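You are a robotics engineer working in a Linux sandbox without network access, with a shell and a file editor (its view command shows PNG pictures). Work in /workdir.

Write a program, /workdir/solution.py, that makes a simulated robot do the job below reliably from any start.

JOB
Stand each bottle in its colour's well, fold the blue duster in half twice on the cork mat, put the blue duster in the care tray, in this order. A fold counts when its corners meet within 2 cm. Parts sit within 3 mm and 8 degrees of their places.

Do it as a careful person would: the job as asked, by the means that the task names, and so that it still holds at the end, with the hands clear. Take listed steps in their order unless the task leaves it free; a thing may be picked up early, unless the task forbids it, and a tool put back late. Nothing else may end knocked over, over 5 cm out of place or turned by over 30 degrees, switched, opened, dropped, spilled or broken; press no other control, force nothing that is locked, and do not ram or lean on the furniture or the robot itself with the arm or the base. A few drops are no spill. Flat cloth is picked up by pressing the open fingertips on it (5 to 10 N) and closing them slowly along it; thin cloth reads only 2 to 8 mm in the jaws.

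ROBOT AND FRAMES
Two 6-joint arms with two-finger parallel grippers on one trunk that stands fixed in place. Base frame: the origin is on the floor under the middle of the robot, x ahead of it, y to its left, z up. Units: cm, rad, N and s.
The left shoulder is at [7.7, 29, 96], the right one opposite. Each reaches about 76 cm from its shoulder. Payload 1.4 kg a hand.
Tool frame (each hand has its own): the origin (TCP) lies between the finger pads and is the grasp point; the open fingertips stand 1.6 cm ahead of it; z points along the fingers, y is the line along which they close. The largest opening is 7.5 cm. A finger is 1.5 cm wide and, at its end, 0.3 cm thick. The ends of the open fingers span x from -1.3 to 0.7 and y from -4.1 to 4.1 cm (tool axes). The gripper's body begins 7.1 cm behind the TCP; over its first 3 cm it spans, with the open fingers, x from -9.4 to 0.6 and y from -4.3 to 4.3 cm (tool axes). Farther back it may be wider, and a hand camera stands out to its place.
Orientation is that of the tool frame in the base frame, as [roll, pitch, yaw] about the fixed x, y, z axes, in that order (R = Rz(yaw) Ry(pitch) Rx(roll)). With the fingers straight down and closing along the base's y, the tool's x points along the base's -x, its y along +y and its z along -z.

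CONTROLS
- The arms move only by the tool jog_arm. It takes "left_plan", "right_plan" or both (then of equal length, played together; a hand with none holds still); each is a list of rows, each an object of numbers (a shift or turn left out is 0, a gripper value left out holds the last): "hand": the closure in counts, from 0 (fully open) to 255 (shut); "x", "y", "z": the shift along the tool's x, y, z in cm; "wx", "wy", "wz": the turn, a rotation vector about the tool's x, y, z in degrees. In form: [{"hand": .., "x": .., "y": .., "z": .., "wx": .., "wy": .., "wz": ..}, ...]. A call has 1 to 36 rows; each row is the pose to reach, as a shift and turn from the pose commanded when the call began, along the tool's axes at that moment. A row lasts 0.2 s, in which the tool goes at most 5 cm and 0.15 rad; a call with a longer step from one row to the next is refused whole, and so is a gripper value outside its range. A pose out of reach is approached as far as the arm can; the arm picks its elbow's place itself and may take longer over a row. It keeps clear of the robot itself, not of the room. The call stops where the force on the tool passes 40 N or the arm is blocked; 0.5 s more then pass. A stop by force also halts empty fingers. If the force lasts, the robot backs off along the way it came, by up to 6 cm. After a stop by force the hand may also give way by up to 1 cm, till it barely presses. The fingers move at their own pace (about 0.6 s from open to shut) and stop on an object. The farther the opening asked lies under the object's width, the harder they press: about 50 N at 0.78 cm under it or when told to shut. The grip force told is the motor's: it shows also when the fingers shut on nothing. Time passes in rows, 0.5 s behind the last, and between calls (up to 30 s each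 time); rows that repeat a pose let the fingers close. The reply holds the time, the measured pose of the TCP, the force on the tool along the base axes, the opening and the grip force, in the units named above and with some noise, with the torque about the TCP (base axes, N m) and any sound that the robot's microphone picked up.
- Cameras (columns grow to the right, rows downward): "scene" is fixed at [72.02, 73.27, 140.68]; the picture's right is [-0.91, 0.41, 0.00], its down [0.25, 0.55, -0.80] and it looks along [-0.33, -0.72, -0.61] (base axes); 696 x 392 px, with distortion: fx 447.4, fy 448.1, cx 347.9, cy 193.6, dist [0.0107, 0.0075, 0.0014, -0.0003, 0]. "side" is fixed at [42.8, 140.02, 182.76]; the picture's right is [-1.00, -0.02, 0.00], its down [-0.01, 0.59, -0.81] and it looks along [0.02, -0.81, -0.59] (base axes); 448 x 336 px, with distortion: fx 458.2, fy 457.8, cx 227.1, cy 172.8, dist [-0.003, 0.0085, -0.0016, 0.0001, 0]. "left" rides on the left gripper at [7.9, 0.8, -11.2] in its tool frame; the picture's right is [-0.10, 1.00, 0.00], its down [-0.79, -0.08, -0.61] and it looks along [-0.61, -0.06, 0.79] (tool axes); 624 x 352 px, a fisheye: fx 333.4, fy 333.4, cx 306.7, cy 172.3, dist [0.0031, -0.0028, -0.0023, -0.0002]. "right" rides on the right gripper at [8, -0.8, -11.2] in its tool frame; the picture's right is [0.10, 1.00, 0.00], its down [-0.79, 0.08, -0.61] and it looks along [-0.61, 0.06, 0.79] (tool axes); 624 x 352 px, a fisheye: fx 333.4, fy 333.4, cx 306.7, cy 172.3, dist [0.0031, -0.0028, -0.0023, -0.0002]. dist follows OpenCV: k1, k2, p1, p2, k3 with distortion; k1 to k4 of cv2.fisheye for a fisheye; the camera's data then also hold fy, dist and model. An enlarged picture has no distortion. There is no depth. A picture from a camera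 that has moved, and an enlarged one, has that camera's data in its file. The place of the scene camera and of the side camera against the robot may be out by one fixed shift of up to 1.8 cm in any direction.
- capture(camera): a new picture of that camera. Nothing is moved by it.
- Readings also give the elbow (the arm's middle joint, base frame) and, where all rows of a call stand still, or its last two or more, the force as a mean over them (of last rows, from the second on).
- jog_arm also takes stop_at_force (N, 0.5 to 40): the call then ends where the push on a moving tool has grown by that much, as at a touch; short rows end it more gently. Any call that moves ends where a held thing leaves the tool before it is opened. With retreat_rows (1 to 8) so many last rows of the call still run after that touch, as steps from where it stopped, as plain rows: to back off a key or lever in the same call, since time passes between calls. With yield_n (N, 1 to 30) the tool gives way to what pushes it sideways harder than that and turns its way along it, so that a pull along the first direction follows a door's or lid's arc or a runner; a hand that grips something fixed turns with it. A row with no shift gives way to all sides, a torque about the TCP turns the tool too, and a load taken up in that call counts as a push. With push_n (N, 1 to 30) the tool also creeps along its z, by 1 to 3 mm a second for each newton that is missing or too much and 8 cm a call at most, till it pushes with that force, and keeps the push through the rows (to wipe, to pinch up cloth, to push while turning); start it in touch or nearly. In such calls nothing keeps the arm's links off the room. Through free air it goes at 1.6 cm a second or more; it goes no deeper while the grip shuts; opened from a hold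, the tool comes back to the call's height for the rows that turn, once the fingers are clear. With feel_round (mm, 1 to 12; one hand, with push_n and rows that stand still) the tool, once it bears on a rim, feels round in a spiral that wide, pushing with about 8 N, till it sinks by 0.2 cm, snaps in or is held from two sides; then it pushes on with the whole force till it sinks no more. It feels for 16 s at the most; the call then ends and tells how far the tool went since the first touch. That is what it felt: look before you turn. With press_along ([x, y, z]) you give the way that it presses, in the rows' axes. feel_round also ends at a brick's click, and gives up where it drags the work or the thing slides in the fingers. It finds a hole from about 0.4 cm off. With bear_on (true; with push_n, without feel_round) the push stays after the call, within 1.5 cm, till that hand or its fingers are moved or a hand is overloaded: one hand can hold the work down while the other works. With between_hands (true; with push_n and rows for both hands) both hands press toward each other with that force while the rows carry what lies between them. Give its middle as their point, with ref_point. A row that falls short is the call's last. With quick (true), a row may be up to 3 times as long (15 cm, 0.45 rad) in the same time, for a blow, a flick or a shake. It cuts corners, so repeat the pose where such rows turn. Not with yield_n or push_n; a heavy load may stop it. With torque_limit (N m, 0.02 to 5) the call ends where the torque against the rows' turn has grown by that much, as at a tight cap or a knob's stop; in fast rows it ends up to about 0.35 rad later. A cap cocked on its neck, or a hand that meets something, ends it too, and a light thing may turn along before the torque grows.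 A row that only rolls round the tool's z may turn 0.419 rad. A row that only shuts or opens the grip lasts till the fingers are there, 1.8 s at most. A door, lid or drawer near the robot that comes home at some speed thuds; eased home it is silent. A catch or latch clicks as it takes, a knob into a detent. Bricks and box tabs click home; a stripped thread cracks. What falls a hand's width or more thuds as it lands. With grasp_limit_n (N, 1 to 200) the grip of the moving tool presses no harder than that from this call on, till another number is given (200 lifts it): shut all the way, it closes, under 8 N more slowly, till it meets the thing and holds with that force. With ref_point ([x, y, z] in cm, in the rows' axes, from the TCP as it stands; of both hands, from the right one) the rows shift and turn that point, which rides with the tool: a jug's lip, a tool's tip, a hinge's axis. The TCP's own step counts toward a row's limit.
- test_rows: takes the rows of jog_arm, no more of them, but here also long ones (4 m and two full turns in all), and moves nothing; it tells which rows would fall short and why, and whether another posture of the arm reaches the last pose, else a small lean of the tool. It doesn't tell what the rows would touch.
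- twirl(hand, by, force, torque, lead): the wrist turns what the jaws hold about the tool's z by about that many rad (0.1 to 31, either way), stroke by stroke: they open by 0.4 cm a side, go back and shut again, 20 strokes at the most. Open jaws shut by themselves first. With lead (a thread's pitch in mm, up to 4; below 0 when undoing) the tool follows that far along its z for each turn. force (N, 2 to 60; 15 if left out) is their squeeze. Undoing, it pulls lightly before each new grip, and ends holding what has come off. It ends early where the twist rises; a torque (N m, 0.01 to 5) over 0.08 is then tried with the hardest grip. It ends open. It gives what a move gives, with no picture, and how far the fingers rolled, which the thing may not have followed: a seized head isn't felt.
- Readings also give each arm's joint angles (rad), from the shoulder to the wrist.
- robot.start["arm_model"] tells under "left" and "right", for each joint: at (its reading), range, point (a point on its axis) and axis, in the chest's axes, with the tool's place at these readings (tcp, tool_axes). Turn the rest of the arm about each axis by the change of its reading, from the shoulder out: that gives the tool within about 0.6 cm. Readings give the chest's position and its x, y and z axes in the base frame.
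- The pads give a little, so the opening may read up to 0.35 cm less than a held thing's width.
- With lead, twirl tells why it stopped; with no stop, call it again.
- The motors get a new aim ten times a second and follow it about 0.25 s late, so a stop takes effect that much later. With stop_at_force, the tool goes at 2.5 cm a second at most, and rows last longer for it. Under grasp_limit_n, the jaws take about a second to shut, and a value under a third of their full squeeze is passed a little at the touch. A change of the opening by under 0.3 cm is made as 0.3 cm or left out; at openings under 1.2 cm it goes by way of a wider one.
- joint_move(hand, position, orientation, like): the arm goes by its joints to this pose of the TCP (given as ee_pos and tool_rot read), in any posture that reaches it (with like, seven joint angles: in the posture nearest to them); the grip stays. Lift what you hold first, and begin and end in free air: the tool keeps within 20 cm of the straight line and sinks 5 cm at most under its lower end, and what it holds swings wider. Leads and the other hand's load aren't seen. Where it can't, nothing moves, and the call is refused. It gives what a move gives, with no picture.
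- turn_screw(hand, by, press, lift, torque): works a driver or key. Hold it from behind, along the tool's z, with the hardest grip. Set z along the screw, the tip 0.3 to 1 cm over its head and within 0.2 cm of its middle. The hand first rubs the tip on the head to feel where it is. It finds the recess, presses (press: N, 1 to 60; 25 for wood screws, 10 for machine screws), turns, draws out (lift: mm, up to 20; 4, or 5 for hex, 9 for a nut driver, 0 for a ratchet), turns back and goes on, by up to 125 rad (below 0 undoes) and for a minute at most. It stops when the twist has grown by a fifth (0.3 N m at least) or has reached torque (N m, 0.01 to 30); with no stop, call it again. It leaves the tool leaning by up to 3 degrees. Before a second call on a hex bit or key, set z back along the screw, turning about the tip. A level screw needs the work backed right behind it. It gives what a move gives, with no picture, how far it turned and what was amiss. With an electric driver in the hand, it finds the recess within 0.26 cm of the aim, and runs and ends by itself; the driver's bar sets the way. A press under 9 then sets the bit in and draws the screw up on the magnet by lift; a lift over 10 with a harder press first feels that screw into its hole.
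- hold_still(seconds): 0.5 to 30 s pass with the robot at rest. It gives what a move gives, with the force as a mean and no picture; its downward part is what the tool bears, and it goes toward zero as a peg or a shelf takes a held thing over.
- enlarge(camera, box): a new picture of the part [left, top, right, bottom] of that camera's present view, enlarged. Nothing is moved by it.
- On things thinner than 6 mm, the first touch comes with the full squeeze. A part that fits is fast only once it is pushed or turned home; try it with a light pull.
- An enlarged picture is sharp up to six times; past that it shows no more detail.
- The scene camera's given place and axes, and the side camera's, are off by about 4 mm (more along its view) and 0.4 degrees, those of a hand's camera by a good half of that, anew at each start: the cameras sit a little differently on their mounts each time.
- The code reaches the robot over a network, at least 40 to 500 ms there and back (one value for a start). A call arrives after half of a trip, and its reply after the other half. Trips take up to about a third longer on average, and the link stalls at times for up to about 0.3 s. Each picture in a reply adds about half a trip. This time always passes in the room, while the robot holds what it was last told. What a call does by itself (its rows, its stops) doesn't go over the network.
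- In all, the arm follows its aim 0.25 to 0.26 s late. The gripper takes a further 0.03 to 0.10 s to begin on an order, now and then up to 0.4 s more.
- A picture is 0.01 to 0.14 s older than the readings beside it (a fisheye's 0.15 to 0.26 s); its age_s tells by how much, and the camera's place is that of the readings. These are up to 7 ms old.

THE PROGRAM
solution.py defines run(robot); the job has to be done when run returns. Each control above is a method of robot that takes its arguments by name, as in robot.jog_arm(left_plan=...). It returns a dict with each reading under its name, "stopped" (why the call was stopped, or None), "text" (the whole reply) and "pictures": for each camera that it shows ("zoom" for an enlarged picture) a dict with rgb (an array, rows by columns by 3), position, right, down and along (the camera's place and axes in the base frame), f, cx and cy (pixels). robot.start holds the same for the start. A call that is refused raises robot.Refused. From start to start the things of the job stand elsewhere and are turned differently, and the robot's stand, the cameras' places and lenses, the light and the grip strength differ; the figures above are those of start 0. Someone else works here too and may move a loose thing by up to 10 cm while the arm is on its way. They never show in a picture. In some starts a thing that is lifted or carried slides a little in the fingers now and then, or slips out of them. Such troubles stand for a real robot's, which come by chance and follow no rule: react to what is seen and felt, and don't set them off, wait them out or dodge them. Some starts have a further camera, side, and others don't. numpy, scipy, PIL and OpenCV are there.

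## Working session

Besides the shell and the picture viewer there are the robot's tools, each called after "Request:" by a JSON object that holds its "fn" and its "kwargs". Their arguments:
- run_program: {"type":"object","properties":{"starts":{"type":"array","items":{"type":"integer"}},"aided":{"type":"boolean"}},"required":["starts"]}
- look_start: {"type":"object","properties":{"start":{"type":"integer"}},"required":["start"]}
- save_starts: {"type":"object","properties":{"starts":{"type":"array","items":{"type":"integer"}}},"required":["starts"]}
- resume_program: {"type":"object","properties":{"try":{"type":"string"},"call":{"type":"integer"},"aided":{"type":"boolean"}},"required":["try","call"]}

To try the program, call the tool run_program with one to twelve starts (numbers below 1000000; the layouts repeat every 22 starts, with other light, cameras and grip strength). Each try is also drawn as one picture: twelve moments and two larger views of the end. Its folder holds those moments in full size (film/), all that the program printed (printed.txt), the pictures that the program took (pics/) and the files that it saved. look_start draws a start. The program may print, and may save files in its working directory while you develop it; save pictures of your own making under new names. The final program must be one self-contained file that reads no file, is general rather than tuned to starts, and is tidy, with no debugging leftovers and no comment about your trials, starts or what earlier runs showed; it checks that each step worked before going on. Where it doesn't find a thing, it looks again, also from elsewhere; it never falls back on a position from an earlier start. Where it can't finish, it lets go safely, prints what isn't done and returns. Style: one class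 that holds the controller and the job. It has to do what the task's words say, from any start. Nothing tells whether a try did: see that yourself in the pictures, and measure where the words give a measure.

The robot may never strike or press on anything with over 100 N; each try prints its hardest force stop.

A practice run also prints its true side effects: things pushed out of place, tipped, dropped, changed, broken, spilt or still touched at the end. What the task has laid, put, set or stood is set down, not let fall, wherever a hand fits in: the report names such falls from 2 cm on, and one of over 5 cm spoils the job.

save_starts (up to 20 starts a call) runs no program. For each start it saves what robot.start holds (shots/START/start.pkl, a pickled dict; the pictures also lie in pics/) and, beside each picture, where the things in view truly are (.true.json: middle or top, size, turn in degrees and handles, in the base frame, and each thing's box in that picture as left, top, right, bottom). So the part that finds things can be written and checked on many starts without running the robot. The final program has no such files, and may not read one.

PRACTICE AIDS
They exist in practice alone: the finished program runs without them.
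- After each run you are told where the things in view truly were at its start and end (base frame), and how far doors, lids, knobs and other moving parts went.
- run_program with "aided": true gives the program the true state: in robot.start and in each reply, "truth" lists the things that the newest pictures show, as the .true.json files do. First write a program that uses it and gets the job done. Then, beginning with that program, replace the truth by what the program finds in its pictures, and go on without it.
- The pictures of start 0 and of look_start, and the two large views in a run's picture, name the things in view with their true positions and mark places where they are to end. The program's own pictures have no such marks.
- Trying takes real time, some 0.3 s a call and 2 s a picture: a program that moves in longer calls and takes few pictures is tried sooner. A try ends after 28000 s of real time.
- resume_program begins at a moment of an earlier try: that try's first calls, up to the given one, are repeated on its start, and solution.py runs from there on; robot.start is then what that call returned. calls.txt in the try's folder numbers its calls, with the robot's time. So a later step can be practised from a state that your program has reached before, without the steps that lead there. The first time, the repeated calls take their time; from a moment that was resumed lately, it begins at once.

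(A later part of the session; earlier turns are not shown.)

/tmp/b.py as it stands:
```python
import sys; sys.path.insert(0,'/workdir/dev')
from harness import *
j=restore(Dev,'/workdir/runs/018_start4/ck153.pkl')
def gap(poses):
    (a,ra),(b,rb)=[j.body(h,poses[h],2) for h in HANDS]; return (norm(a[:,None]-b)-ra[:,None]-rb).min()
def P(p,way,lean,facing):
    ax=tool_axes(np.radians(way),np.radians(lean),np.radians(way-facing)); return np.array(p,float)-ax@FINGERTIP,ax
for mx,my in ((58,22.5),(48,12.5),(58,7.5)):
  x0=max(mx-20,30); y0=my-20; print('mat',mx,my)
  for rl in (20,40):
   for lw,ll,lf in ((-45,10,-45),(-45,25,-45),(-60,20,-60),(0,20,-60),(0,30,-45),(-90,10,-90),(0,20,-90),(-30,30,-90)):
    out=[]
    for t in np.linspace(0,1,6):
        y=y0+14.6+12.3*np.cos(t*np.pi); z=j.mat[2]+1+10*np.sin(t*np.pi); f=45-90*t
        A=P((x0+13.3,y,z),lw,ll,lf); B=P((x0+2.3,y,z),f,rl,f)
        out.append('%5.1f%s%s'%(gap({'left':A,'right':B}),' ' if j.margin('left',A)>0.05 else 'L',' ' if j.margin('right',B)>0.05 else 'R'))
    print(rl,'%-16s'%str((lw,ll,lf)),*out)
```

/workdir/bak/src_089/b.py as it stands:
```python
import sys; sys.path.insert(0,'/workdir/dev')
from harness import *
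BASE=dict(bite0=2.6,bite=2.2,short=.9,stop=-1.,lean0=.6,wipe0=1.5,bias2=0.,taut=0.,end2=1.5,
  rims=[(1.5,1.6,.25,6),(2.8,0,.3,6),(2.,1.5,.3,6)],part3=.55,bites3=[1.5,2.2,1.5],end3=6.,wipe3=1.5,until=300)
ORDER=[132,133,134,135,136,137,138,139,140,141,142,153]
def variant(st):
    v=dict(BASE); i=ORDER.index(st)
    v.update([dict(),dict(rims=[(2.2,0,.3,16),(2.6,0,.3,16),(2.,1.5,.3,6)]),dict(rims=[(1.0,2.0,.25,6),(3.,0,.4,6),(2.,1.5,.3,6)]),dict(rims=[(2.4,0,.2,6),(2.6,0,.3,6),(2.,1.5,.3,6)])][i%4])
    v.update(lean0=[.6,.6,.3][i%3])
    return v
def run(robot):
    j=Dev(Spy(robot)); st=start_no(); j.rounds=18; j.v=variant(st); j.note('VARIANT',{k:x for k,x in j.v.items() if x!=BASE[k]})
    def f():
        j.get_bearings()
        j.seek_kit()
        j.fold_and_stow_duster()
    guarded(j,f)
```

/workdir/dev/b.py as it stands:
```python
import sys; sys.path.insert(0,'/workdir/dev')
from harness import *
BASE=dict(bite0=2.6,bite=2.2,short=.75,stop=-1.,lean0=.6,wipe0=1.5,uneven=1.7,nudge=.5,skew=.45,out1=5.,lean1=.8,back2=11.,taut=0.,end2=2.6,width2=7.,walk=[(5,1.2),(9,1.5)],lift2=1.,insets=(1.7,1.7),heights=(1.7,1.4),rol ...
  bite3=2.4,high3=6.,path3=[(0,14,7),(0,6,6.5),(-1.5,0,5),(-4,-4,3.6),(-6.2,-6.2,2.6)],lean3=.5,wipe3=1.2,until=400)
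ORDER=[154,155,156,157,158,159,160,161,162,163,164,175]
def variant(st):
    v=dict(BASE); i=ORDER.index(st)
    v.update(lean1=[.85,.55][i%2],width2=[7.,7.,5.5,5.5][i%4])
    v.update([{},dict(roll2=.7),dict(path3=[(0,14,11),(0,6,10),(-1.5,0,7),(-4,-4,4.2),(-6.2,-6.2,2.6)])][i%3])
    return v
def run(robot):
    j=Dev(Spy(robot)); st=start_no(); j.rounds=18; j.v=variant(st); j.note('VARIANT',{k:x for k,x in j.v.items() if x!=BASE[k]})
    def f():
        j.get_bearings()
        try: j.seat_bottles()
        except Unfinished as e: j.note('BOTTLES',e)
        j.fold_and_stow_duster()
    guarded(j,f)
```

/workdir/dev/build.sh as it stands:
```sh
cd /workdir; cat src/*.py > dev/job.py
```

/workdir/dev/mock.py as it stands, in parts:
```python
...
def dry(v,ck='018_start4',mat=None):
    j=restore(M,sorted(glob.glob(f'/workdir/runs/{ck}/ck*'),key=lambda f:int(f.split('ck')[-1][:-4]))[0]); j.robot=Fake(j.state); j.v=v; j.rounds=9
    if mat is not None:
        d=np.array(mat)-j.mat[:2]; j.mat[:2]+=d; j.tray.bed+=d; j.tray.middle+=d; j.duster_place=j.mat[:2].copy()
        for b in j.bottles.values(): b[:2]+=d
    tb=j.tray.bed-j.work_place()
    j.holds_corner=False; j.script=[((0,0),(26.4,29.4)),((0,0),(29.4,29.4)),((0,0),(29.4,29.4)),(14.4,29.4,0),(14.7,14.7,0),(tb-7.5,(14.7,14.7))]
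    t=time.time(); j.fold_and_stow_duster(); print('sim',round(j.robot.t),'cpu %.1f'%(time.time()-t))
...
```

```bash
cd /workdir; cat src/00_head.py; cat src/50_duster.py; cat dev/harness.py
```

```text
"""Stand three bottles in their wells, fold the duster twice on the cork mat, put it in the tray.

Lengths are in cm and angles in rad unless a name says otherwise. All places are in a world
frame that is tied to the cork mat: its edges locate the fixed cameras and calibrate both arms.
"""
import itertools
import time
from types import SimpleNamespace

import cv2
import numpy as np
from scipy import ndimage
from scipy.optimize import least_squares
from scipy.spatial.transform import Rotation

HANDS = ("left", "right")
SIDES = {"left": 1, "right": -1}
UP = np.array([0.0, 0.0, 1.0])
AHEAD = np.array([1.0, 0.0])
DOWN = np.diag([-1.0, 1.0, -1.0])
SQUARE = np.array([[-0.5, -0.5], [0.5, -0.5], [0.5, 0.5], [-0.5, 0.5]])

# The gripper.
FULL_OPENING = 7.5
FINGERTIP = np.array([0.2, 0.0, 1.6])
STEADYING_TIME = 0.35  # s: a hand camera's picture is older than the readings
# Balls (x, y, z, radius in tool axes) that hold the hand behind its fingers, camera included.
HAND_BALLS = np.array([
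    [-2, -2.2, -8.6, 2.7], [-2, 2.2, -8.6, 2.7], [-7, -2.2, -8.6, 2.7], [-7, 2.2, -8.6, 2.7],
    [-4.4, 0, -12.5, 3.8], [-4.4, 0, -17, 4.2], [-9, 0, -17, 3.8],
    [1.5, 0, -12, 1.1], [3.5, 0, -12, 1.1], [5.5, 0, -12, 1.1], [8.2, 0, -11.7, 2.0]])
# The same for one finger, with y counted from its pad.
FINGER_BALLS = np.array([[0, 0.2, 0.9, 0.7], [-0.8, 0.4, -1, 1.1], [-1.8, 0.7, -3.2, 1.6],
                         [-2.5, 1.0, -5.6, 2.1], [-6, 1.0, -5.8, 2.0]])

# Balls at the corners by which the arms meet each other: in the axes of the tool, of the wrist's
# last and first link, and of the forearm.
TOOL_CORNERS = np.array([[-0.8, 3.6, 0.5, 0.5], [0, 5.3, -2.5, 0.5], [-1.4, 6.4, -8.8, 0.1],
                         [-5.1, 7.0, -6.2, 0.4], [-9.6, 5.8, -6.3, 0.5], [-9.2, 1.9, -9.9, 0.3],
                         [0, 1.4, -9.4, 0.4]])
ARM_CORNERS = (
    np.r_[TOOL_CORNERS, TOOL_CORNERS * [1, -1, 1, 1],
          [[-4.4, 0, -11.4, 1.7], [-4.7, 0, -15.9, 3], [1.4, 0, -12.3, 0.6], [5, 0, -12.8, 0.4],
           [9, 0, -12.2, 0.9]]],
    np.array([[-1.2, 0, -1.4, 2.9]]),
    np.array([[-7.1, 0, 0.5, 3.1], [-6.8, 0, -2.3, 3], [1.2, 0, -1.4, 2.5]]),
    np.array([[0.2, 0, 0.6, 4.8], [-0.4, 0, -3.5, 3.8], [-0.4, 0, -8.7, 2.5], [-0.9, 0, -13.8, 2.7],
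              [0, 0, -19.7, 4], [0, 2.2, -24, 5], [0, -2.2, -24, 5]]))

# How far out from a shoulder and how far up a hand camera meets the shelf and the arm's column.
SHELF_CORNER, COLUMN_CORNER = (12.0, -7.0), (8.0, 9.0)

HANDS_APART = 2.5
SPARE_MARGINS = np.array([0.1] * 6 + [0.15, 0.2, 0.2])
WRIST_GIVE = 0.001  # rad for each N cm on the wrist's pitch joint

# Sizes of the things of the job.
MAT_SIDE, MAT_THICKNESS = 42.0, 0.3
COLOURS = ("red", "yellow", "green")
BOTTLE_RADIUS, BOTTLE_HEIGHT, LABEL_SPAN = 1.78, 10.8, (2.5, 7.5)
CAP_RADIUS, CAP_SPAN, CAP_MIDDLE = 1.04, (8.95, 10.75), 9.85
RING_RADII = 2.07, 2.8
TRAY_SIZE, TRAY_HEIGHT, TRAY_FLOOR = np.array([29.6, 23.6]), 3.0, 0.6
BED_SIDE, WELLS_FROM_TRAY_MIDDLE, WELLS_FROM_TRAY_BED = 22.0, 11.6, 14.6

# How a bottle is handled: height of the grip on it, opening of the fingers, their force in N,
# the hand's distance for a last look, and the lift that clears the tray's rim.
BOTTLE_GRASP_HEIGHT, BOTTLE_OPENING, BOTTLE_GRIP, STAND_OFF, CARRY_HEIGHT = 5.8, 6.0, 40, 8.5, 4.0
FLATTEST_HOLD, LONGEST_SLIDE, SWING_HEIGHT = 0.8, 1.5, 13.0

# The duster's side, the cells of its map, and the push in N for a pinch.
DUSTER_SIDE, HALF_SIDE, SIZE_TOLERANCE, MAP_STEP = 29.7, 14.7, 1.2, 0.2
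PINCH_FORCE = 7
TWO_LAYERS = 0.27

# Ways of the fingertips that draw the hanging duster out: distances ahead and heights.
DRAW_BY_EDGE = (-6, 27), (2, 21.5), (14, 10), (21, 4.5), (25, 3)
DRAW_BY_DIAGONAL = (-5, 21), (3, 16), (12, 7), (18, 3)
DRAW_BACK = (31.5, 33), (31.5, 28.5), (24.5, 21.5), (13.5, 10.5), (6, 4.5), (1.5, 2.6)
DRAW_BY_CORNER = (-3, 35), (6, 30), (18, 19), (25, 10)

# Spread of an arm's errors: joint offsets, sag of three joints, base shift, base turn,
# shift and turn of the hand camera on its mount.
ARM_SPREAD = np.r_[[0.035] * 6, [0.01] * 3, [2.0] * 3, [0.015] * 3, [0.2] * 3, [0.005] * 3]
CAMERA_SPREAD = np.r_[[1.0] * 3, [0.007] * 3]


class Unfinished(Exception):
    """A step of the job could not be done."""


    # ------------------------------------------------------------ seeing the duster

    def duster_votes(self, view, grid):
        """For cells on the mat's plane: 1 where a view shows the duster, -1 where it shows none."""
        rgb = np.nan_to_num(sample(view.rgb, project(view, at_height(grid, self.mat[2] + 0.1))))
        warm, light = warmth(rgb), rgb.sum(-1)
        inside = MAT_SIDE / 2 - abs((grid - self.mat[:2]) @ turn(UP * self.mat_yaw)[:2, :2]).max(-1)
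        bare = np.where(inside > 0.3, warm > 0.06, (warm > -0.07) & (light > 220) & (light < 560))
        return (warm < -0.08).astype(np.float32) - bare

    def look_at_duster(self, hands=("left",)):
        """Map the duster from the fixed cameras and these hands' cameras."""
        grid = plane_grid(self.duster_place, 34, MAP_STEP)
        around = at_height(rectangle(self.duster_place, 0, 50), self.mat[2])
        views = [self.look_closer(name, around) for name in self.fixed]
        views += [self.look(hand) for hand in hands]
        votes = np.array([self.duster_votes(view, grid) for view in views])
        mask = ndimage.binary_opening((votes.max(0) > 0) & (votes.min(0) >= 0), iterations=2)
        parts, count = ndimage.label(mask)
        if count == 0:
            return None
        mask = ndimage.binary_fill_holes(parts == 1 + np.bincount(parts[mask])[1:].argmax())
        return make_map(grid, mask, ~votes.any(0), views)

    def overlook(self, hand, point):
        """A pose from which a hand's camera sees the place past its own fingers."""
        base = self.arms[hand].base[:2]
        place = base + unit(point - base) * np.clip(norm(point - base) - 19, 20, 42)
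        place[1] = min(place[1], -8) if hand == "right" else max(place[1], 12)
        return self.reachable(hand, at_height(place, self.mat[2] + 29), 0.2)

    def survey_duster(self, keeper=None):
        """Stand back and map the duster; look from elsewhere too where a part is hidden.

        The `keeper` is a hand that goes on holding it."""
        free = [hand for hand in HANDS if hand != keeper]
        for attempt, hands in enumerate((free[:1], free[:1], free)):
            place = self.work_place() + [6, DUSTER_SIDE / 2] if keeper else self.duster_place
            self.travel({hand: self.overlook(hand, place) if hand in hands
                         else self.lookout(hand, 0.1) for hand in free}, FULL_OPENING)
            duster = self.look_at_duster(hands)
            if duster is not None:
                self.duster_place = duster.middle
                if keeper or duster.hidden < 3 or attempt == 2:
                    return duster
        raise Unfinished("the duster was not found")

    def shift_seen(self, hand, duster, point, sight):
        """How far a hand's camera sees the duster's outline, within `sight` of a point, off the
        map's; or None if the duster isn't there any more."""
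        view, flat, reach = self.look(hand), box_of(duster).filled > 0.95, 6
        missing = (self.duster_votes(view, duster.grid)[duster.mask] < 0).mean()
        votes = self.duster_votes(view, plane_grid(point, sight, MAP_STEP))
        depth = duster.depth_at(plane_grid(point, sight + reach * MAP_STEP, MAP_STEP))
        match = cv2.matchTemplate(np.sign(depth).astype(np.float32), votes, cv2.TM_CCORR)
        depth = depth[reach:-reach, reach:-reach]
        misfit = (abs(votes).sum() - match) / 2 / (abs(votes[abs(depth) < 0.5]).sum() + 1)
        shifts = -plane_grid(np.zeros(2), reach * MAP_STEP, MAP_STEP)
        best = (misfit + 0.04 * norm(shifts) ** 2).argmin()
        self.note("seen", hand, shifts.reshape(-1, 2)[best], misfit.flat[best], misfit[reach, reach], missing)
        if flat and missing > 0.08:
            return None
        if misfit.flat[best] < 0.45:
            return shifts.reshape(-1, 2)[best]
        return np.zeros(2) if (votes[depth > 0] < 0).mean() < 0.2 and misfit.flat[best] < 3 - 2 * flat else None

    # ------------------------------------------------------------ pinching the duster

    def on_mat(self, place, height=0.0):
        return at_height(place, self.mat[2] + height)

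    def rim_seen(self, view, starts, way):
        """How far from some points on the duster a view shows its rim along a way, or NaN."""
        steps = np.arange(0, 14, 0.1)
        votes = self.duster_votes(view, starts[:, None] + steps[:, None] * way)
        rims = [steps[last] for line in votes for last in [np.cumsum(line - 0.01).argmax()]
                if line[last] > 0 and line[last:last + 12].sum() < 0]
        return np.mean(rims) if rims else np.nan

    def pinch_stances(self, spots, holding=()):
        """The stances in which hands pinch at their spots, or None if there are none. A hand
        that is `holding` the duster keeps its fingertips in place and leans to make room."""
        places = [{hand: self.tip(hand) for hand in holding} for _ in range(2 + bool(holding))]
        wishes = {hand: self.stance(hand) for hand in holding}
        for hand, spot in spots.items():
            outward = self.outward(hand, spot.anchor)
            facing = 0.6 * outward + wrap(bearing(spot.inward) + np.pi / 2 - 0.6 * outward, np.pi)
            widest = spot.anchor - spot.inward * spot.slide * max(spot.width, spot.end) / 2
            places[0][hand] = self.on_mat(widest + (spot.end > 0) * direction(outward), 3.0 if spot.end else 1.5)
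            places[1][hand] = self.on_mat(spot.anchor + 0.5 * direction(outward), -0.5)
            for place in places[2:]:
                place[hand] = places[0][hand] + 4 * UP
            wishes[hand] = upright(facing if spot.facing is None else spot.facing)
        stances, lack = self.stances_for(places, wishes, level=spots)
        self.note("stances", {h: np.degrees(v).round() for h, v in stances.items()}, lack, *[np.degrees(wishes[h][2]) for h in spots])
        fit = all(norm(stances[hand][:2]) < 1.05 and abs(stances[hand][2] - wishes[hand][2]) < 0.85
                  for hand in spots)
        return stances if fit and lack < 0.9 else None

    def hover(self, places, height, stances):
        """Poses that hold hands' fingertips over places on the mat."""
        return {hand: self.tip_pose(self.on_mat(place, height), stances[hand])
                for hand, place in places.items()}

    def press(self, hand, spot):
        """Bear on the duster and shut the fingers; in a scoop, the outer one does the sliding
        and is kept lower by the thickness of the layers.

        The wrist is turned against the give that the push causes in it."""
        (position, axes), tip, arm = self.pose(hand), self.tip(hand), self.arms[hand]
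        wrist = forward(arm, inverse(arm, position, axes)[0])[2][3]
        hinge = at_height(across(direction(self.outward(hand, wrist))), 0)
        spin = -WRIST_GIVE * spot.push * (np.cross(tip - wrist, UP) @ hinge) * hinge
        swing, down = np.cross(spin, position - wrist), (self.mat[2] - 0.8 - tip[2]) * UP
        closing = at_height(unit(axes[:2, 1]) * np.sign(axes[:2, 1] @ spot.inward), 0)

        def row(sunk, braced, opening):
            tilt = turn(np.cross(closing, UP) * np.arcsin(spot.step / max(opening, 2.2)) * min(2 * sunk, 1))
            still = tip + closing * spot.slide * spot.width / 2 + max(spot.step, 0) * UP
            moved = still - tilt @ (tip - position + closing * spot.slide * opening / 2) - position
            return make_row((moved + down * sunk + swing * braced) @ axes,
                            turn_vector(turn(spin * braced) @ tilt) @ axes, opening)

        rows = [row(sunk, braced, spot.width)
                for sunk, braced in ((0.25, 0), (0.5, 0), (0.75, 0.1), (1, 0.5), *[(1, 1)] * 4)]
        rows += [row(1, 1, opening)
                 for opening in np.linspace(spot.width, spot.end, int(abs(spot.width - spot.end) / 0.55) + 1)[1:]]
        self.jog({hand: rows}, push_n=spot.push, press_along=(-UP @ axes).tolist(), grasp_limit_n=200)
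        if not spot.end:
            self.set_fingers([hand], 0)
        return swing, spin

    def ease_up(self, braces, height):
        """Take back the push and the wrists' turn of a pinch, and lift by about this height."""
        plans = {}
        for hand, (swing, spin) in braces.items():
            axes = self.pose(hand)[1]
            plans[hand] = [make_row(part * ((height + 2) * UP - swing) @ axes, -part * spin @ axes)
                           for part in (0.33, 0.67, 1)]
        self.jog(plans)

    def pinch(self, spots, stances, duster, lift=2.5):
        """Pinch the duster at a spot for each hand and lift it a little. Tells whether all hold it."""
        for hand in stances.keys() - spots.keys():
            if norm(stances[hand] - self.stance(hand)) > 0.05:
                self.move({hand: [self.tip_pose(self.tip(hand), stances[hand])]})
        places = {}
        for hand, spot in spots.items():
            closing = unit(stance_axes(stances[hand])[:2, 1])
            places[hand] = spot.anchor - closing * np.sign(closing @ spot.inward) * spot.slide * spot.width / 2
        above = self.stances_for([{hand: self.on_mat(places[hand], 7) for hand in spots}], stances, stances)[0]
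        self.travel(self.hover(places, 7, above), max(spot.width for spot in spots.values()))
        for hand, spot in spots.items():
            shift = self.shift_seen(hand, duster, places[hand], spot.sight)
            if shift is None or norm(self.tip(hand)[:2] - places[hand]) > 4:
                return False
            places[hand] += shift
        for height in (2.0, 0.9):
            self.move({hand: [pose] for hand, pose in self.hover(places, height, stances).items()}, speed=2.5)
        if any(norm(self.tip(hand) - self.on_mat(places[hand])) > 3.5 for hand in spots):
            return False
        braces = {}
        for hand, spot in spots.items():
            self.note("tip off", hand, self.tip(hand) - self.on_mat(places[hand]), self.stance(hand))
            braces[hand] = self.press(hand, spot)
            self.note("pressed", hand, self.tip(hand) - self.on_mat(spot.anchor))
        self.ease_up(braces, lift)
        self.note("lifted", *[self.opening(hand) for hand in spots], *[self.tip(h) - self.on_mat(p.anchor) for h, p in spots.items()])
        return self.holds_duster(*spots)

    def try_pinch(self, spots, duster, lift=2.5, holding=()):
        stances = self.pinch_stances(spots, holding)
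        self.planned(duster, spots)
        return stances is not None and self.pinch(spots, stances, duster, lift)

    def holds_duster(self, *hands):
        return all(0.06 < self.opening(hand) < 2.5 for hand in hands)

    def sweep(self, lanes, way, path, wishes, speed=2.5):
        """Lead fingertips side by side along a way, through distances from their lanes' starts
        and heights over the mat."""
        return self.lead({hand: [self.on_mat(start + distance * way, height) for distance, height in path]
                          for hand, start in lanes.items()}, wishes, speed)

    def release(self, wipes, opening=2.5):
        """Open hands, stroke the tips that they held flat by these shifts, and lift them clear."""
        stances = {hand: self.stance(hand) for hand in wipes}
        self.set_fingers(wipes, opening)
        self.lead({hand: [self.tip(hand) + at_height(wipe, 0), self.tip(hand) + at_height(1.2 * wipe, 6)]
                   for hand, wipe in wipes.items()}, stances, speed=2.5)

    def let_go(self, hands):
        """Set down what these hands may hold of the duster, open them and lift them clear."""
        holders = [hand for hand in hands if self.holds_duster(hand)]
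        self.sweep({hand: self.tip(hand)[:2] for hand in holders}, AHEAD, [(0, 1.5)], None)
        if low := [hand for hand in hands if self.tip(hand)[2] < self.mat[2] + 5]:
            self.release({hand: 2 * AHEAD * (hand in holders) for hand in low}, 4.5)

import sys,pickle,time,traceback,os; sys.path.insert(0,'/workdir/dev')
from job import *
np.set_printoptions(precision=2,suppress=True,linewidth=200)
def fmt(v):
    if isinstance(v,(float,np.floating)): return f'{v:.2f}'
    if isinstance(v,dict): return '{'+', '.join(f'{k}: {fmt(x)}' for k,x in v.items())+'}'
    if isinstance(v,(tuple,list)): return '('+', '.join(fmt(x) for x in v)+')'
    return str(v)
class Spy:
    def __init__(s,robot,n=0):
        s.r=robot; s.start=robot.start; s.Refused=robot.Refused; s.n=n; s.truth={}; s.f=open('log.txt','w'); s.t=0; s.see(robot.start); s.calls=[('start',{},{k:v for k,v in robot.start.items() if k!='pictures'})]
    def see(s,rep):
        for t in rep.get('truth') or []: s.truth[t['name']]=dict(s.truth.get(t['name'],{}),**t,n=s.n)
    def __getattr__(s,name):
        def call(**k):
            s.n+=1
            rep=getattr(s.r,name)(**k); s.see(rep); s.t=rep.get('t',s.t)
            s.calls.append((name,k,{a:b for a,b in rep.items() if a!='pictures'}))
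            if name in('capture','enlarge'): s.f.write(f"  #{s.n} {name} {k['camera']}\n")
            else:
                hs=[h for h in HANDS if h+'_plan' in k or k.get('hand')==h] or HANDS
                o={a:b for a,b in k.items() if not a.endswith('_plan') and a!='press_along'}
                s.f.write(f"  #{s.n} t{rep.get('t')} {name} n={len(k.get(hs[0]+'_plan',[]))} {o or ''} "+' | '.join(f"{h[0]} {rep[h+'_ee_pos']} F{rep[h+'_contact_force']} w{rep[h+'_gripper_width']}" for h in hs)+(f" STOP {rep['stopped']}" if rep.get('stopped') else '')+''.join(' SHORT '+l[:5]+l[l.find('(row'):][:110] for l in rep['text'].split('\n') if 'out of reach' in l)+''.join(' LEANT '+l[:150] for l in rep['text'].split('\n') if 'leant' in l)+''.join(' SND '+l for l in rep['text'].split('\n') if 'sound' in l.lower() or 'hear' in l.lower())+'\n')
            s.f.flush(); return rep
        return call
class Dev(CareKitJob):
    def note(s,*v):
        s.robot.f.write(' '.join(fmt(x) for x in v)+'\n'); s.robot.f.flush()
    def T(s,name,key='centre'):
        return np.array(s.robot.truth[name][key],float)+s.off
    def get_bearings(s):
        super().get_bearings()
        s.off=s.mat-np.array(s.robot.truth['cork mat']['top']) if 'cork mat' in s.robot.truth else np.zeros(3)
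    def corners(s,say=True):
        t=s.robot.truth['blue duster']; k=np.array(t['own_corners'])+s.off
        if say: s.note('TRUE corners',(k-s.mat).round(1).tolist(),'open',t.get('lies_open'),'top',t.get('top_z'),'sides',norm(k-np.roll(k,-1,0)).round(1),'n',t['n'])
        return k
    def look_at_duster(s,*a,**k):
        m=super().look_at_duster(*a,**k)
        if m is not None and 'blue duster' in s.robot.truth:
            s.note('MAP',s.robot.n,'area',m.area,'hidden',m.hidden); s.dump_map(m,s.corners())
        elif m is not None: s.note('MAP',s.robot.n,'area',m.area,'hidden',m.hidden); s.dump_map(m,None)
        return m
    def dump_map(s,m,k):
        tops=[np.nan_to_num(sample(v.rgb,project(v,at_height(plane_grid(m.grid[170,170],34,.1),s.mat[2]+.1)))).clip(0,255).astype(np.uint8) for v in m.views]
        s.last_map=f'map{s.robot.n:03d}.pkl'
        pickle.dump(dict(mask=np.packbits(m.mask),unseen=np.packbits(m.mask),shape=m.mask.shape,mat=np.r_[m.grid[170,170],s.mat[2]],corners=k,cams=[(v.name,v.position) for v in m.views],tops=[cv2.imencode('.jpg',t,[1,95])[1] for t in tops],truth=s.robot.truth.get('blue duster')),open(f'map{s.robot.n:03d}.pkl','wb'))
    def planned(s,m,spots):
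        d=pickle.load(open(s.last_map,'rb')); d['spots']={**d.get('spots',{}),**{h:dict(vars(p),place=p.anchor-p.inward*p.width/2) for h,p in spots.items()}}; pickle.dump(d,open(s.last_map,'wb'))
    def grips(s,tag,hands):
        if 'blue duster' not in s.robot.truth: return
        k=s.corners(False)
        s.note(tag,*[f"{h} w{s.opening(h)} corner{norm(k-s.tip(h)).argmin()} d{norm(k-s.tip(h)).min():.1f}" for h in hands])
    def pinch(s,spots,*a,**k):
        ok=super().pinch(spots,*a,**k); s.note('PINCH',ok,*[f'{h} w{s.opening(h)}' for h in spots]); return ok
    def snap(s,name='scene',hands=HANDS,drop=36):
        p=np.array([s.tip(h) for h in hands]); s.look_closer(name,np.r_[p+[0,5,5],p+[0,-5,5],p+[0,5,-drop],p+[0,-5,-drop]])
    def hang(s,*a):
        r=super().hang(*a); s.grips('HUNG span %.1f'%r,a[0]); return r
    def stage(s,name,cam='scene',at=None,size=MAT_SIDE):
        at=s.tray.bed if name in('in3','done3') else at
        s.look_closer(cam,at_height(rectangle(s.mat if at is None else at,0,size),s.mat[2]))
        s.note('STAGE',name,s.robot.n,*[(s.tip(h)-s.mat).round(1) for h in HANDS])
        if 'blue duster' in s.robot.truth: s.spread4(name)
    def peek(s,h,p):
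        s.views[h].tool=s.reading(h); s.look_closer(h,at_height(rectangle(p-2,0,11),s.mat[2])); s.note('STAGE peek',s.robot.n)
    def short(s,box,shares,short,tag):
        if 'blue duster' not in s.robot.truth: return
        k=s.corners(False); c=box.at(*shares); j=norm(k[:,:2]-c).argmin(); o=k[(j+2)%4]; sg=np.array(shares)*2-1
        d=(c-k[j,:2])@np.array([box.ahead,box.left]).T*sg
        s.note('CURL','NF'[shares[0]]+'RL'[shares[1]],f'c{j}',tag,'seen',short,'true',d.round(1),'z',k[j,2]-s.mat[2],'diag',norm((k[j]-o)[:2]))
    def spread4(s,tag):
        k=s.corners(False); iu=np.triu_indices(4,1); d=norm(k[:,None,:2]-k[None,:,:2]); d3=norm(k[:,None]-k[None])
        s.note('EXP',tag,(k-s.mat).round(1).tolist(),'d',np.sort(d[iu]).round(1),'3D',np.sort(d3[iu]).round(1)[[1,5]])
    def save(s,tag=''):
        d={k:v for k,v in s.__dict__.items() if k!='robot' and not callable(v)}
        d=pickle.loads(pickle.dumps(d))
        for v in list(d['views'].values()): v.rgb=v.rgb.astype(np.float16)
        for l in d['edges_seen'].values():
            for v,e in l:
                if not any(v is w for w in d['views'].values()): v.rgb=None
        d['state']={k:v for k,v in d['state'].items() if k!='pictures'}
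        pickle.dump((d,s.robot.n,s.robot.truth),open(f'ck{s.robot.n}{tag}.pkl','wb')); s.note('CHECKPOINT',s.robot.n,tag)
def restore(cls,fn,robot=None):
    d,n,truth=pickle.load(open(fn,'rb')); j=cls.__new__(cls); j.__dict__.update(d)
    for v in j.views.values(): v.rgb=v.rgb.astype(np.float32)
    if not hasattr(j,'mounts'): j.mounts={h:(j.views[h].given[0]-j.views[h].tool[0])@j.views[h].tool[1] for h in HANDS}
    if robot is not None: j.robot=Spy(robot,n); j.robot.truth={**truth,**j.robot.truth}; j.state=robot.start if 'left_ee_pos' in robot.start else j.state
    else: j.robot=SimpleNamespace(truth=truth,f=sys.stdout,n=n)
    return j
def guarded(job,f):
    t=time.time()
    try: f(); job.note('END ok',job.robot.t,time.time()-t)
    except Exception: job.note(traceback.format_exc()); print(traceback.format_exc()[-70:])
    pickle.dump(job.robot.calls,open('calls.pkl','wb'))

def resume(cls,robot,table):
    st=int(os.getcwd().split('start')[-1].split('_')[0]); return restore(cls,'/workdir/runs/'+table[st],robot)

def start_no(): return int(os.getcwd().split('start')[-1].split('_')[0])

def pop():
    q=open('/workdir/queue.txt').read().strip().split('\n'); open('/workdir/queue.txt','w').write('\n'.join(q[1:])+'\n'); return eval(q[0])

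def close(j,h,tag,size=5):
    p=j.tip(h); ax=j.pose(h)[1]; j.views[h].tool=j.reading(h)
    pic=j.robot.enlarge(camera=h,box=[200,90,420,214]) if h=='left' else j.robot.enlarge(camera=h,box=[196,90,416,214])
    k=j.corners(False); d=k-p; near=np.argsort(norm(d)); near=[i for i in near if norm(d[i])<7]
    u=unit(ax[:2,1]); j.note('STAGE',tag,'w',j.opening(h),'tip',(p-j.mat).round(1),*[f'c{i} y{d[i,:2]@u:.1f} x{d[i,:2]@across(u):.1f} z{k[i,2]-j.mat[2]:.1f}' for i in sorted(near)])
```

```bash
cd /workdir; cat src/40_bottles.py
```

```text
    # ------------------------------------------------------------ bottles and wells

    def search_well(self, colour, views, centre, half, step):
        """The best match of a coloured ring at the tray's height, and how much of it shows."""
        grid = at_height(plane_grid(centre, half + 4, step), self.bench + TRAY_HEIGHT)
        radius = norm(plane_grid(np.zeros(2), 4, step))
        ring = (radius > RING_RADII[0]) & (radius < RING_RADII[1])
        around = ~ring & (radius > 1.2) & (radius < 3.6)
        template = (ring / ring.sum() - around / around.sum()).astype(np.float32)
        scores = [cv2.filter2D(shows_colour(sample(view.rgb, project(view, grid)), colour)
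                               .astype(np.float32), -1, template) for view in views]
        best = np.argmax(sum(np.maximum(score, 0) for score in scores))
        return grid.reshape(-1, 3)[best], max(score.flat[best] for score in scores)

    def find_well(self, colour, views):
        """Look for a well's ring and note its place. Tells whether it was seen."""
        place, score = self.search_well(colour, views, self.mat - [0, 20, 0], 45, 0.25)
        if score > 0.25:
            self.wells[colour] = self.search_well(colour, views, place, 0.5, 0.05)[0]
        return score > 0.25

    def search_fallen(self, colour, views, expected=None):
        """The foot and the axis of the best match of a lying bottle, and its scores. With an
        `expected` axis, only those near to it are tried."""
        grid = at_height(plane_grid(self.mat - [0, 20, 0], 45, 0.3), self.bench + 3)
        shares = sum(shows_colour(sample(view.rgb, project(view, grid)), colour) * 1.0 for view in views)
        label = self.ground(grid.reshape(-1, 3)[ndimage.uniform_filter(shares, 11).argmax()])
        matches = []
        angles = np.arange(0, 2 * np.pi, 0.15) if expected is None else bearing(expected) + np.linspace(-0.6, 0.6, 13)
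        for axis in at_height(direction(angles).T, 0):
            feet = at_height(plane_grid(label - np.mean(LABEL_SPAN) * axis, 3, 0.3), label[2] + BOTTLE_RADIUS)
            matches.append((*match_bottle(colour, views, feet, axis), axis))
        return max(matches, key=lambda match: match[1].sum())

    def find_bottle(self, colour, views, expected=None):
        """Look for a bottle and note where it stands or lies. Tells whether it was seen."""
        feet = at_height(plane_grid(self.mat - [0, 20, 0], 42, 0.3), self.bench + TRAY_FLOOR / 2)
        foot, scores = match_bottle(colour, views, feet, UP)
        self.lying.pop(colour, None)
        if colour in self.dropped:
            end, lying_scores, axis = self.search_fallen(colour, views, expected)
            self.note("fallen?", scores, lying_scores, foot, end, axis)
            if lying_scores.sum() > scores.sum() and lying_scores.max() > 0.45:
                end, axis, _ = fit_rims(colour, views, bottle_rim, end, axis, [0.6, 0.6, 0.2, 0.08])
                self.lying[colour] = end, unit(axis * [1, 1, 0])
                self.bottles.pop(colour, None)
                return True
        if scores.max() > 0.45:
            foot = at_height(foot, self.bench + TRAY_FLOOR) if colour in self.seated else self.ground(foot)
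            self.bottles[colour] = fit_rims(colour, views, bottle_rim, foot, UP, [0.6, 0.6, 0.2, 1e-3])[0]
        return scores.max() > 0.45

    def find_tray(self, views):
        """Find the wells, by their rings or the bottles in them, and from these the tray.

        Tells whether all were seen."""
        for colour in COLOURS:
            if not (self.find_bottle if colour in self.seated else self.find_well)(colour, views):
                return False
            if colour in self.seated:
                self.wells[colour] = at_height(self.bottles[colour], self.bench + TRAY_HEIGHT)
        rings = np.array(list(self.wells.values()))[:, :2]
        middle = rings.mean(0)
        if norm(rings - middle).max() > 9:
            return False
        away = across(np.linalg.svd(rings - middle)[2][0])
        away *= np.sign(away @ middle)
        self.tray = SimpleNamespace(middle=middle - WELLS_FROM_TRAY_MIDDLE * away,
                                    bed=middle - WELLS_FROM_TRAY_BED * away, yaw=bearing(away))
        return True

    def find_kit(self, views, held=None):
        """Find the tray and the bottles. Tells whether all were seen."""
        loose = [colour for colour in COLOURS if colour not in self.seated and colour != held]
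        return self.find_tray(views) and all(self.find_bottle(colour, views) for colour in loose)

    def seek_kit(self):
        """Look for bottles and tray, from more and more places till all are found."""
        for heading in (None, 0.3, -0.1, 0.7):
            if heading is not None:
                self.travel({"right": self.lookout("right", heading)}, FULL_OPENING)
            if norm(self.views["right"].tool[0] - self.reading("right")[0]) > 0.5:
                self.look("right")
            if self.find_kit([*map(self.look, self.fixed), self.views["right"]]):
                return
        raise Unfinished("a bottle or its well was not found")

    def room(self, pose, opening, colour):
        """Least gap between the right hand and all but one bottle, less for want of reach."""
        gap = self.clearance(*self.body("right", pose, opening), ignore=colour)
        return min(gap, 1.5) + 20 * min(self.margin("right", pose) - 0.12, 0)

    def best_hold(self, colour, foot, tilt):
        """The roomiest pose of this lean round a bottle standing at `foot`, and its merit."""
        point, options = foot + BOTTLE_GRASP_HEIGHT * UP, []
        for aside in (0, 0.2, -0.2, 0.4, -0.4, 0.65, -0.65, 1.0, -1.0):
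            axes = tool_axes(self.outward("right", point) + aside, tilt)
            places = point, point + CARRY_HEIGHT * UP, point - STAND_OFF * axes[:, 2]
            room = min(self.room((place, axes), BOTTLE_OPENING, colour) for place in places)
            options.append((room - 0.5 * abs(aside), (point, axes)))
        return max(options, key=lambda option: option[0])

    def plan_bottle(self, colour):
        """The best lean to take a bottle and to stand it in its well, and its merit."""
        feet = self.bottles[colour], at_height(self.wells[colour], self.bench + TRAY_FLOOR)
        steepest = FLATTEST_HOLD if self.past_rim(feet[0]) > 0 else 1.1
        return max((min(self.best_hold(colour, foot, tilt)[0] for foot in feet) - 0.4 * abs(tilt - 0.45)
                    - 0.5 * (tilt > FLATTEST_HOLD), tilt) for tilt in np.arange(0.05, steepest, 0.1))

    def take_bottle(self, colour, tilt):
        """Come up to a bottle, look again, and grip it. Tells whether it is held."""
        point, axes = self.best_hold(colour, self.bottles[colour], tilt)[1]
        self.travel({"right": (point - STAND_OFF * axes[:, 2], axes)}, BOTTLE_OPENING)
        expected, view = self.bottles[colour], self.look("right")
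        self.find_bottle(colour, [view])
        found = self.bottles.get(colour, expected)
        if found is expected or norm(found - expected) > 1.5:
            self.stand_back(colour)
            return False
        point = self.ground(found) + BOTTLE_GRASP_HEIGHT * UP
        if self.move({"right": [(point, axes)]}, speed=2.5) is None:
            self.settle({"right": (point, axes)}, 0.25)
            self.set_fingers(["right"], 0, grasp_limit_n=BOTTLE_GRIP)
            if self.holds_bottle():
                del self.bottles[colour]
                up = self.pose("right")[1][2]
                self.grip = -BOTTLE_GRASP_HEIGHT * up, up
                return True
        self.let_go_of_bottle()
        self.stand_back(colour)
        return False

    def stand_back(self, colour):
        """After a mishap with a bottle, go where the hand's camera overlooks the tray."""
        self.dropped.add(colour)
        self.travel({"right": self.overlook("right", self.tray.middle)}, FULL_OPENING)

    def holds_bottle(self):
        return abs(self.opening("right") - 2 * BOTTLE_RADIUS) < 0.6

    def let_go_of_bottle(self, opening=BOTTLE_OPENING - 0.5):
        self.set_fingers(["right"], opening)
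        self.shift("right", -STAND_OFF * self.pose("right")[1][:, 2])

    def watch_bottle(self, colour):
        """Note how the held bottle sits in the fingers, as its foot and its axis in tool axes."""
        view, (position, axes), fits = self.look("right"), self.pose("right"), []
        for slide in (0, 1.5, 3.0, 4.5):
            fits.append(fit_rims(colour, [view], bottle_rim,
                                 position + axes @ (self.grip[0] - slide * self.grip[1]),
                                 axes @ self.grip[1], [0.5, 0.5, 0.7, 0.06]))
            if fits[-1][2] > 0.7:
                break
        foot, axis, share = max(fits, key=lambda fit: fit[2])
        if share > 0.55:
            self.grip = (foot - position) @ axes, axis @ axes
        self.note("held", self.grip[0], axis, [fit[2] for fit in fits], self.slide())

    def slide(self):
        """How far the held bottle has slid down in the fingers."""
        return -self.grip[0] @ self.grip[1] - BOTTLE_GRASP_HEIGHT

    def bottle_path(self, goal):
        """Poses that take the held bottle to this one, round what stands in the way."""
        position, axes = self.pose("right")
        start, spin = at_height(position, goal[0][2]), turn_vector(axes.T @ goal[1])
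        vias = at_height(plane_grid((start + goal[0]) / 2, 12, 4), start[2]).reshape(-1, 3)
        ways = [[via] for via in sorted(vias, key=lambda p: norm(p - start) + norm(p - goal[0]))]
        for way in ways + [[place + BOTTLE_HEIGHT * UP for place in (start, goal[0])]]:
            places = np.array([start, *way, goal[0]])
            parts = np.r_[0, np.cumsum(norm(np.diff(places, axis=0)))] + 1e-6
            path = [(np.array([np.interp(part, parts, values) for values in places.T]),
                     axes @ turn(spin * part / parts[-1]))
                    for part in np.linspace(0, parts[-1], int(parts[-1] / 2.1) + 2)]
            if all(self.clearance(pose[0][None] - 2 * UP, BOTTLE_RADIUS) > 1.2
                   and self.room(pose, 2 * BOTTLE_RADIUS, None) > 0.3 for pose in path[2:-1]):
                break
        return path

    def carry_bottle(self, colour, goal):
        """Take the held bottle to a pose, low over the bench. Wherever it could catch on the tray,
        go in short legs and look before each whether it has slid; if it has slid far, stop where
        it can be stood. Tells whether it got there."""
        path = self.bottle_path(goal)
        risky = [abs(self.past_rim(position)) < BOTTLE_RADIUS + 1 for position, _ in path]
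        stops = [0]
        for k in range(1, len(path)):
            if risky[k] and (len(stops) == 1 or k - stops[-1] > 1):
                stops.append(k)
        for first, last in zip(stops, stops[1:] + [len(path)]):
            before = self.slide()
            if first:
                self.watch_bottle(colour)
                if self.slide() > LONGEST_SLIDE and not risky[first - 1]:
                    return False
            leg = path[first - (first > 0 and self.slide() > before + 0.5):last]
            self.move({"right": [(position + self.slide() * UP, axes) for position, axes in leg]})
            if not self.holds_bottle():
                return False
        return True

    def sight_well(self, colour):
        """The middle of the well's ring in the last picture of the held bottle, or None."""
        view, (position, axes) = self.views["right"], self.pose("right")
        girth = at_height(direction(np.arange(0, 2 * np.pi, 0.4)).T, 0) * (BOTTLE_RADIUS + 0.12)
        blank_out(view, np.array([position + axes @ (self.grip[0] + z * self.grip[1]) + girth
                                  for z in (0, CAP_SPAN[0])]))
        ring = self.search_well(colour, [view], self.wells[colour], 2.0, 0.1)[0]
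        ring, _, share = fit_rims(colour, [view], ring_rim, ring, UP, [0.6, 0.6, 0.4, 1e-3])
        self.note("ring", ring, ring - self.wells[colour], share)
        return ring if share > 0.15 else None

    def lower_bottle(self, ring):
        """Lower the held bottle into the ring, and up again if it meets the rim. Tells if it's in."""
        axes, grip = self.pose("right")[1], self.grip
        lean = np.cross(axes @ grip[1], UP)
        axes = turn(unit(lean) * max(norm(lean) - 0.025, 0)) @ axes

        def step_to(height):
            self.move({"right": [(ring + height * UP - axes @ grip[0], axes)]}, speed=0.7)
            position, turned = self.pose("right")
            self.note("step", height, position + turned @ grip[0] - ring)
            return position + turned @ grip[0] - ring

        off = step_to(1.4)
        for _ in range(6):
            if norm(off[:2]) < 0.15 and off[2] < 0.8 or norm(off[:2]) > 1:
                break
            off = step_to(max(min(off[2] - 0.4, 0.7), min(off[2], 0.3)))
        depth = TRAY_HEIGHT - TRAY_FLOOR
        if norm(off[:2]) < 0.5 and any(step_to(-1.0)[2] < -0.55 for _ in range(2)):
            if any(step_to(-depth - 0.1)[2] < 0.6 - depth for _ in range(2)):
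                return True
        self.shift("right", (1.8 - off[2] + depth) * UP)
        return False

    def bring_bottle(self, colour, tilt, short):
        """Carry the held bottle to a place this far short of its well, and look at it there.

        Tells whether it got there."""
        floor = at_height(self.wells[colour], self.bench + TRAY_FLOOR)
        point, axes = self.best_hold(colour, floor, tilt)[1]
        point = point + at_height(-short * direction(self.tray.yaw), CARRY_HEIGHT)
        if not self.carry_bottle(colour, (point, axes)):
            return False
        self.watch_bottle(colour)
        return True

    def seat_bottle(self, colour, tilt):
        """Carry the held bottle over the tray's floor, look whether the tray is still there, put
        the bottle in its well and let go. Where that fails, the bottle has slid, or the hand lies
        too flat to see the well, stand it on the tray's floor to be taken anew."""
        for attempt in range(4):
            if (not self.bring_bottle(colour, tilt, 12) or tilt > FLATTEST_HOLD
                    or self.slide() > LONGEST_SLIDE or attempt == 3):
                break
            self.find_kit([self.look(name) for name in self.fixed], colour)
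            if not self.bring_bottle(colour, tilt, 0):
                break
            ring = self.sight_well(colour)
            if self.slide() <= LONGEST_SLIDE and ring is not None and self.lower_bottle(ring):
                self.let_go_of_bottle()
                foot, axis, share = fit_rims(colour, [self.look("right")], bottle_rim,
                                             self.ground(ring), UP, [0.5, 0.5, 0.7, 0.01])
                self.note("seated", foot - self.ground(ring), axis, share)
                if share > 0.3 and norm(foot - self.ground(ring)) < 1.2:
                    self.seated.add(colour)
                    self.dropped.discard(colour)
                return
            if not self.holds_bottle():
                break
        if self.holds_bottle():
            self.set_bottle_down()
        self.let_go_of_bottle()
        self.stand_back(colour)

    def set_bottle_down(self):
        (position, axes), (foot, axis) = self.pose("right"), self.grip
        floor = self.ground(position + axes @ foot)
        axes = turn(np.cross(axes @ axis, UP)) @ axes
        for height in (1.2, -0.2):
            self.move({"right": [(floor + height * UP - axes @ foot, axes)]}, speed=1.0)

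    def holds_on_fallen(self, colour):
        """Ways to grip a lying bottle by its body or its cap: their merits, the poses, and the
        widths that the fingers meet."""
        foot, axis = self.lying[colour]
        side = np.cross(UP, axis)
        for (height, radius), along, aside, sense in itertools.product(
                ((7.0, BOTTLE_RADIUS), (CAP_MIDDLE, CAP_RADIUS)), (0.7, 0.4, 0, -0.4, -0.8),
                (0, 0.3, -0.3, 0.6, -0.6), (1, -1)):
            axes = turn(axis * aside) @ turn(side * along) @ np.c_[-sense * axis, sense * side, -UP]
            point = foot + height * axis - 0.7 * axes[:, 2]
            if radius == BOTTLE_RADIUS or along < 0.5:
                room = min(self.room((point - back * axes[:, 2], axes), 2 * radius + 1, None)
                           for back in (0, STAND_OFF))
                yield min(room, 0.6) - 0.3 * abs(aside) + 0.2 * radius, (point, axes), 2 * radius

    def plan_raising(self, colour):
        """The best hold on a lying bottle, its width, and the pose that then stands it on the
        tray's floor. Where none does, that pose lays it across the floor for a better hold."""
        foot, axis = self.lying[colour]
        ahead, options = at_height(direction(self.tray.yaw), 0), []
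        frame, left = np.c_[axis, np.cross(UP, axis), UP], np.cross(UP, ahead)
        floors = [self.ground(self.tray.bed) + x * ahead + y * left for x, y in ((0, 0), (-2, 6), (-2, -6))]
        ends = [(0, floor, turn(UP * spin) @ np.c_[UP, left, -ahead])
                for floor in floors for spin in np.arange(0, 2 * np.pi, 0.35)]
        ends += [(-0.8, floor - 5.4 * way + BOTTLE_RADIUS * UP, np.c_[way, np.cross(UP, way), UP])
                 for floor in floors[:1] for way in (left, -left)]
        for merit, (point, axes), width in sorted(self.holds_on_fallen(colour), key=lambda hold: -hold[0]):
            for bonus, end, turned in ends:
                if options and merit + bonus <= max(option[0] for option in options):
                    continue
                goal = end + turned @ frame.T @ (point - foot), turned @ frame.T @ axes
                room = min(self.room((place, goal[1]), width + 1, None) for place in (
                    goal[0], goal[0] + SWING_HEIGHT * UP, goal[0] - STAND_OFF * goal[1][:, 2]))
                options.append((merit + bonus + min(room - 0.4, 0), (point, axes), width, goal))
        return max(options, key=lambda option: option[0])

    def raise_bottle(self, colour):
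        """Take a fallen bottle, turn it in the air and set it down in the tray."""
        merit, (point, axes), width, goal = self.plan_raising(colour)
        self.note("raising", merit, point, stance_of(axes), width, goal[0], stance_of(goal[1]))
        self.travel({"right": (point - STAND_OFF * axes[:, 2], axes)}, BOTTLE_OPENING)
        foot, axis = self.lying[colour]
        if self.find_bottle(colour, [self.look("right")], axis) and colour in self.lying:
            (seen_foot, seen_axis), height = self.lying[colour], (point - foot) @ axis
            shift = seen_foot - foot + height * (seen_axis - axis)
            if norm(shift) < 2 and seen_axis @ axis > 0.95:
                point, axes = point + shift * [1, 1, 0], turn(np.cross(axis, seen_axis)) @ axes
                for back in (3.0, 0.0):
                    self.move({"right": [(point - back * axes[:, 2], axes)]}, 2.0, width + 1)
                    self.settle({"right": (point - back * axes[:, 2], axes)}, 0.25)
                self.set_fingers(["right"], 0, grasp_limit_n=BOTTLE_GRIP)
                if abs(self.opening("right") - width) < 0.6 and not self.shift("right", SWING_HEIGHT * UP):
                    if not self.travel({"right": (goal[0] + SWING_HEIGHT * UP, goal[1])}):
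                        for height, speed in ((1.5, 3.0), (-0.2, 0.8)):
                            self.move({"right": [(goal[0] + height * UP, goal[1])]}, speed)
                self.let_go_of_bottle(width + 1.5)
        self.stand_back(colour)

    def stand_bottles(self):
        for _ in range(24):
            self.seek_kit()
            self.seated |= {colour for colour, foot in self.bottles.items()
                            if norm(foot[:2] - self.wells[colour][:2]) < 1.2}
            if len(self.seated) == len(COLOURS):
                return
            if self.lying:
                self.raise_bottle(next(iter(self.lying)))
                continue
            plans = {colour: self.plan_bottle(colour) for colour in COLOURS if colour not in self.seated}
            colour = max(plans, key=lambda c: plans[c][0] - 0.02 * self.bottles[c][0])
            self.note("plans", plans)
            if self.take_bottle(colour, plans[colour][1]):
                self.seat_bottle(colour, plans[colour][1])
        raise Unfinished("a bottle could not be stood in its well")
```

```bash
cd /workdir; sed -i 's/j.seat_bottles()/j.stand_bottles()/' dev/b.py; sed -i "s/j.robot=Fake(j.state); j.v=v; j.rounds=9/j.robot=Fake(j.state); j.v=v; j.rounds=9; j.nudges=dict.fromkeys(HANDS,0.)/" dev/mock.py; sed -i "s/    if not hasattr(j,'mounts')/    if not hasattr(j,'nudges'): j.nudges=dict.fromkeys(HANDS,0.)\n    if not hasattr(j,'mounts')/" dev/harness.py; sh dev/build.sh; cd dev; python3 mock.py "[(58,22.5),(58,7.5),(43,12.5),(43,22.5),(48,7.5)]" "dict(roll2=.7,lean1=.85)"
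```

```text
MAT (58, 22.5)
   hung1 99 [-7.5 11.5 17.5] [  3.4 -11.2  17.5] [ 10.   5. -64.] [ 36.  28. 122.]
       stances {left: [-3. -1. 25.], right: [35. 19. 29.]} 0.06
   hung2 158 [-8.3  0.5 17.5] [-18.1  -4.2  17.5] [ 3. -5. 23.] [36. 25. 31.]
   laid2 162 [ -2.2 -12.1   2.6] [-12.1 -16.9   2.6] [19. 19. 34.] [21. 52. 34.]
   in3 188 [-27.5  -2.   27.4] [-14.6 -50.    2.6] [ 10.  -4. -21.] [ 19.  21. -43.]
sim 194 cpu 3.8
MAT (58, 7.5)
   hung1 99 [-7.5 11.5 17.5] [  3.4 -11.2  17.5] [ 10.   5. -64.] [ 25.  13. 119.]
       stances {left: [ 8.  4. 26.], right: [40. 22. 28.]} 0.10
   hung2 157 [-8.3  0.5 17.5] [-18.1  -4.2  17.5] [12.  2. 27.] [41. 21. 29.]
   laid2 160 [ -2.2 -12.1   2.6] [-12.1 -16.8   2.6] [31.  4. 38.] [25. 57. 30.]
   in3 186 [-25.1   4.5  27.4] [-14.6 -50.    2.6] [  9.  -6. -34.] [ 19.  21. -43.]
sim 191 cpu 3.6
MAT (43, 12.5)
   hung1 99 [ 3.1 11.5 17.5] [ 14.1 -11.2  17.5] [ 10.   5. -66.] [ 23.  13. 116.]
       stances {left: [-11.  -6.  26.], right: [27. 13. 26.]} 0.05
   hung2 158 [ 2.4  0.5 17.5] [-7.5 -4.2 17.5] [ -5. -13.  26.] [31. 17. 26.]
     tight: margin 0.10 gap 1.1 ['fold_and_stow_duster', 'fold_strip', 'sweep', 'lead']
   laid2 161 [  8.4 -12.1   2.6] [ -1.4 -16.8   2.6] [11. -0. 39.] [18. 48. 27.]
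   in3 188 [-14.8   2.   27.4] [-14.6 -50.    2.6] [  8.  -6. -35.] [ 13.  21. -45.]
sim 193 cpu 4.2
MAT (43, 22.5)
   hung1 99 [ 3.1 11.5 17.5] [ 14.1 -11.2  17.5] [ 10.   5. -64.] [ 31.  24. 121.]
       stances {left: [-9. -4. 24.], right: [30. 16. 28.]} 0.03
   hung2 158 [ 2.4  0.5 17.5] [-7.5 -4.2 17.5] [-3. -9. 25.] [31. 22. 28.]
   laid2 161 [  8.4 -12.1   2.6] [ -1.4 -16.9   2.6] [ 8.  9. 15.] [ 5. 55. 14.]
   in3 187 [-16.6  -1.3  27.4] [-14.6 -50.    2.6] [  9.  -4. -23.] [ 14.  21. -45.]
sim 193 cpu 3.9
MAT (48, 7.5)
   hung1 99 [-1.9 11.5 17.5] [  9.1 -11.2  17.5] [ 10.   5. -64.] [ 18.   9. 117.]
       stances {left: [-5. -3. 25.], right: [33. 17. 27.]} 0.06
   hung2 158 [-2.6  0.5 17.5] [-12.5  -4.2  17.5] [-1. -8. 26.] [36. 19. 28.]
   laid2 162 [  3.4 -12.1   2.6] [ -6.4 -16.8   2.6] [27.  9. 37.] [21. 50. 32.]
   in3 187 [-18.8   4.4  27.4] [-14.6 -50.    2.6] [  8.  -6. -38.] [ 19.  21. -43.]
sim 193 cpu 3.7
```

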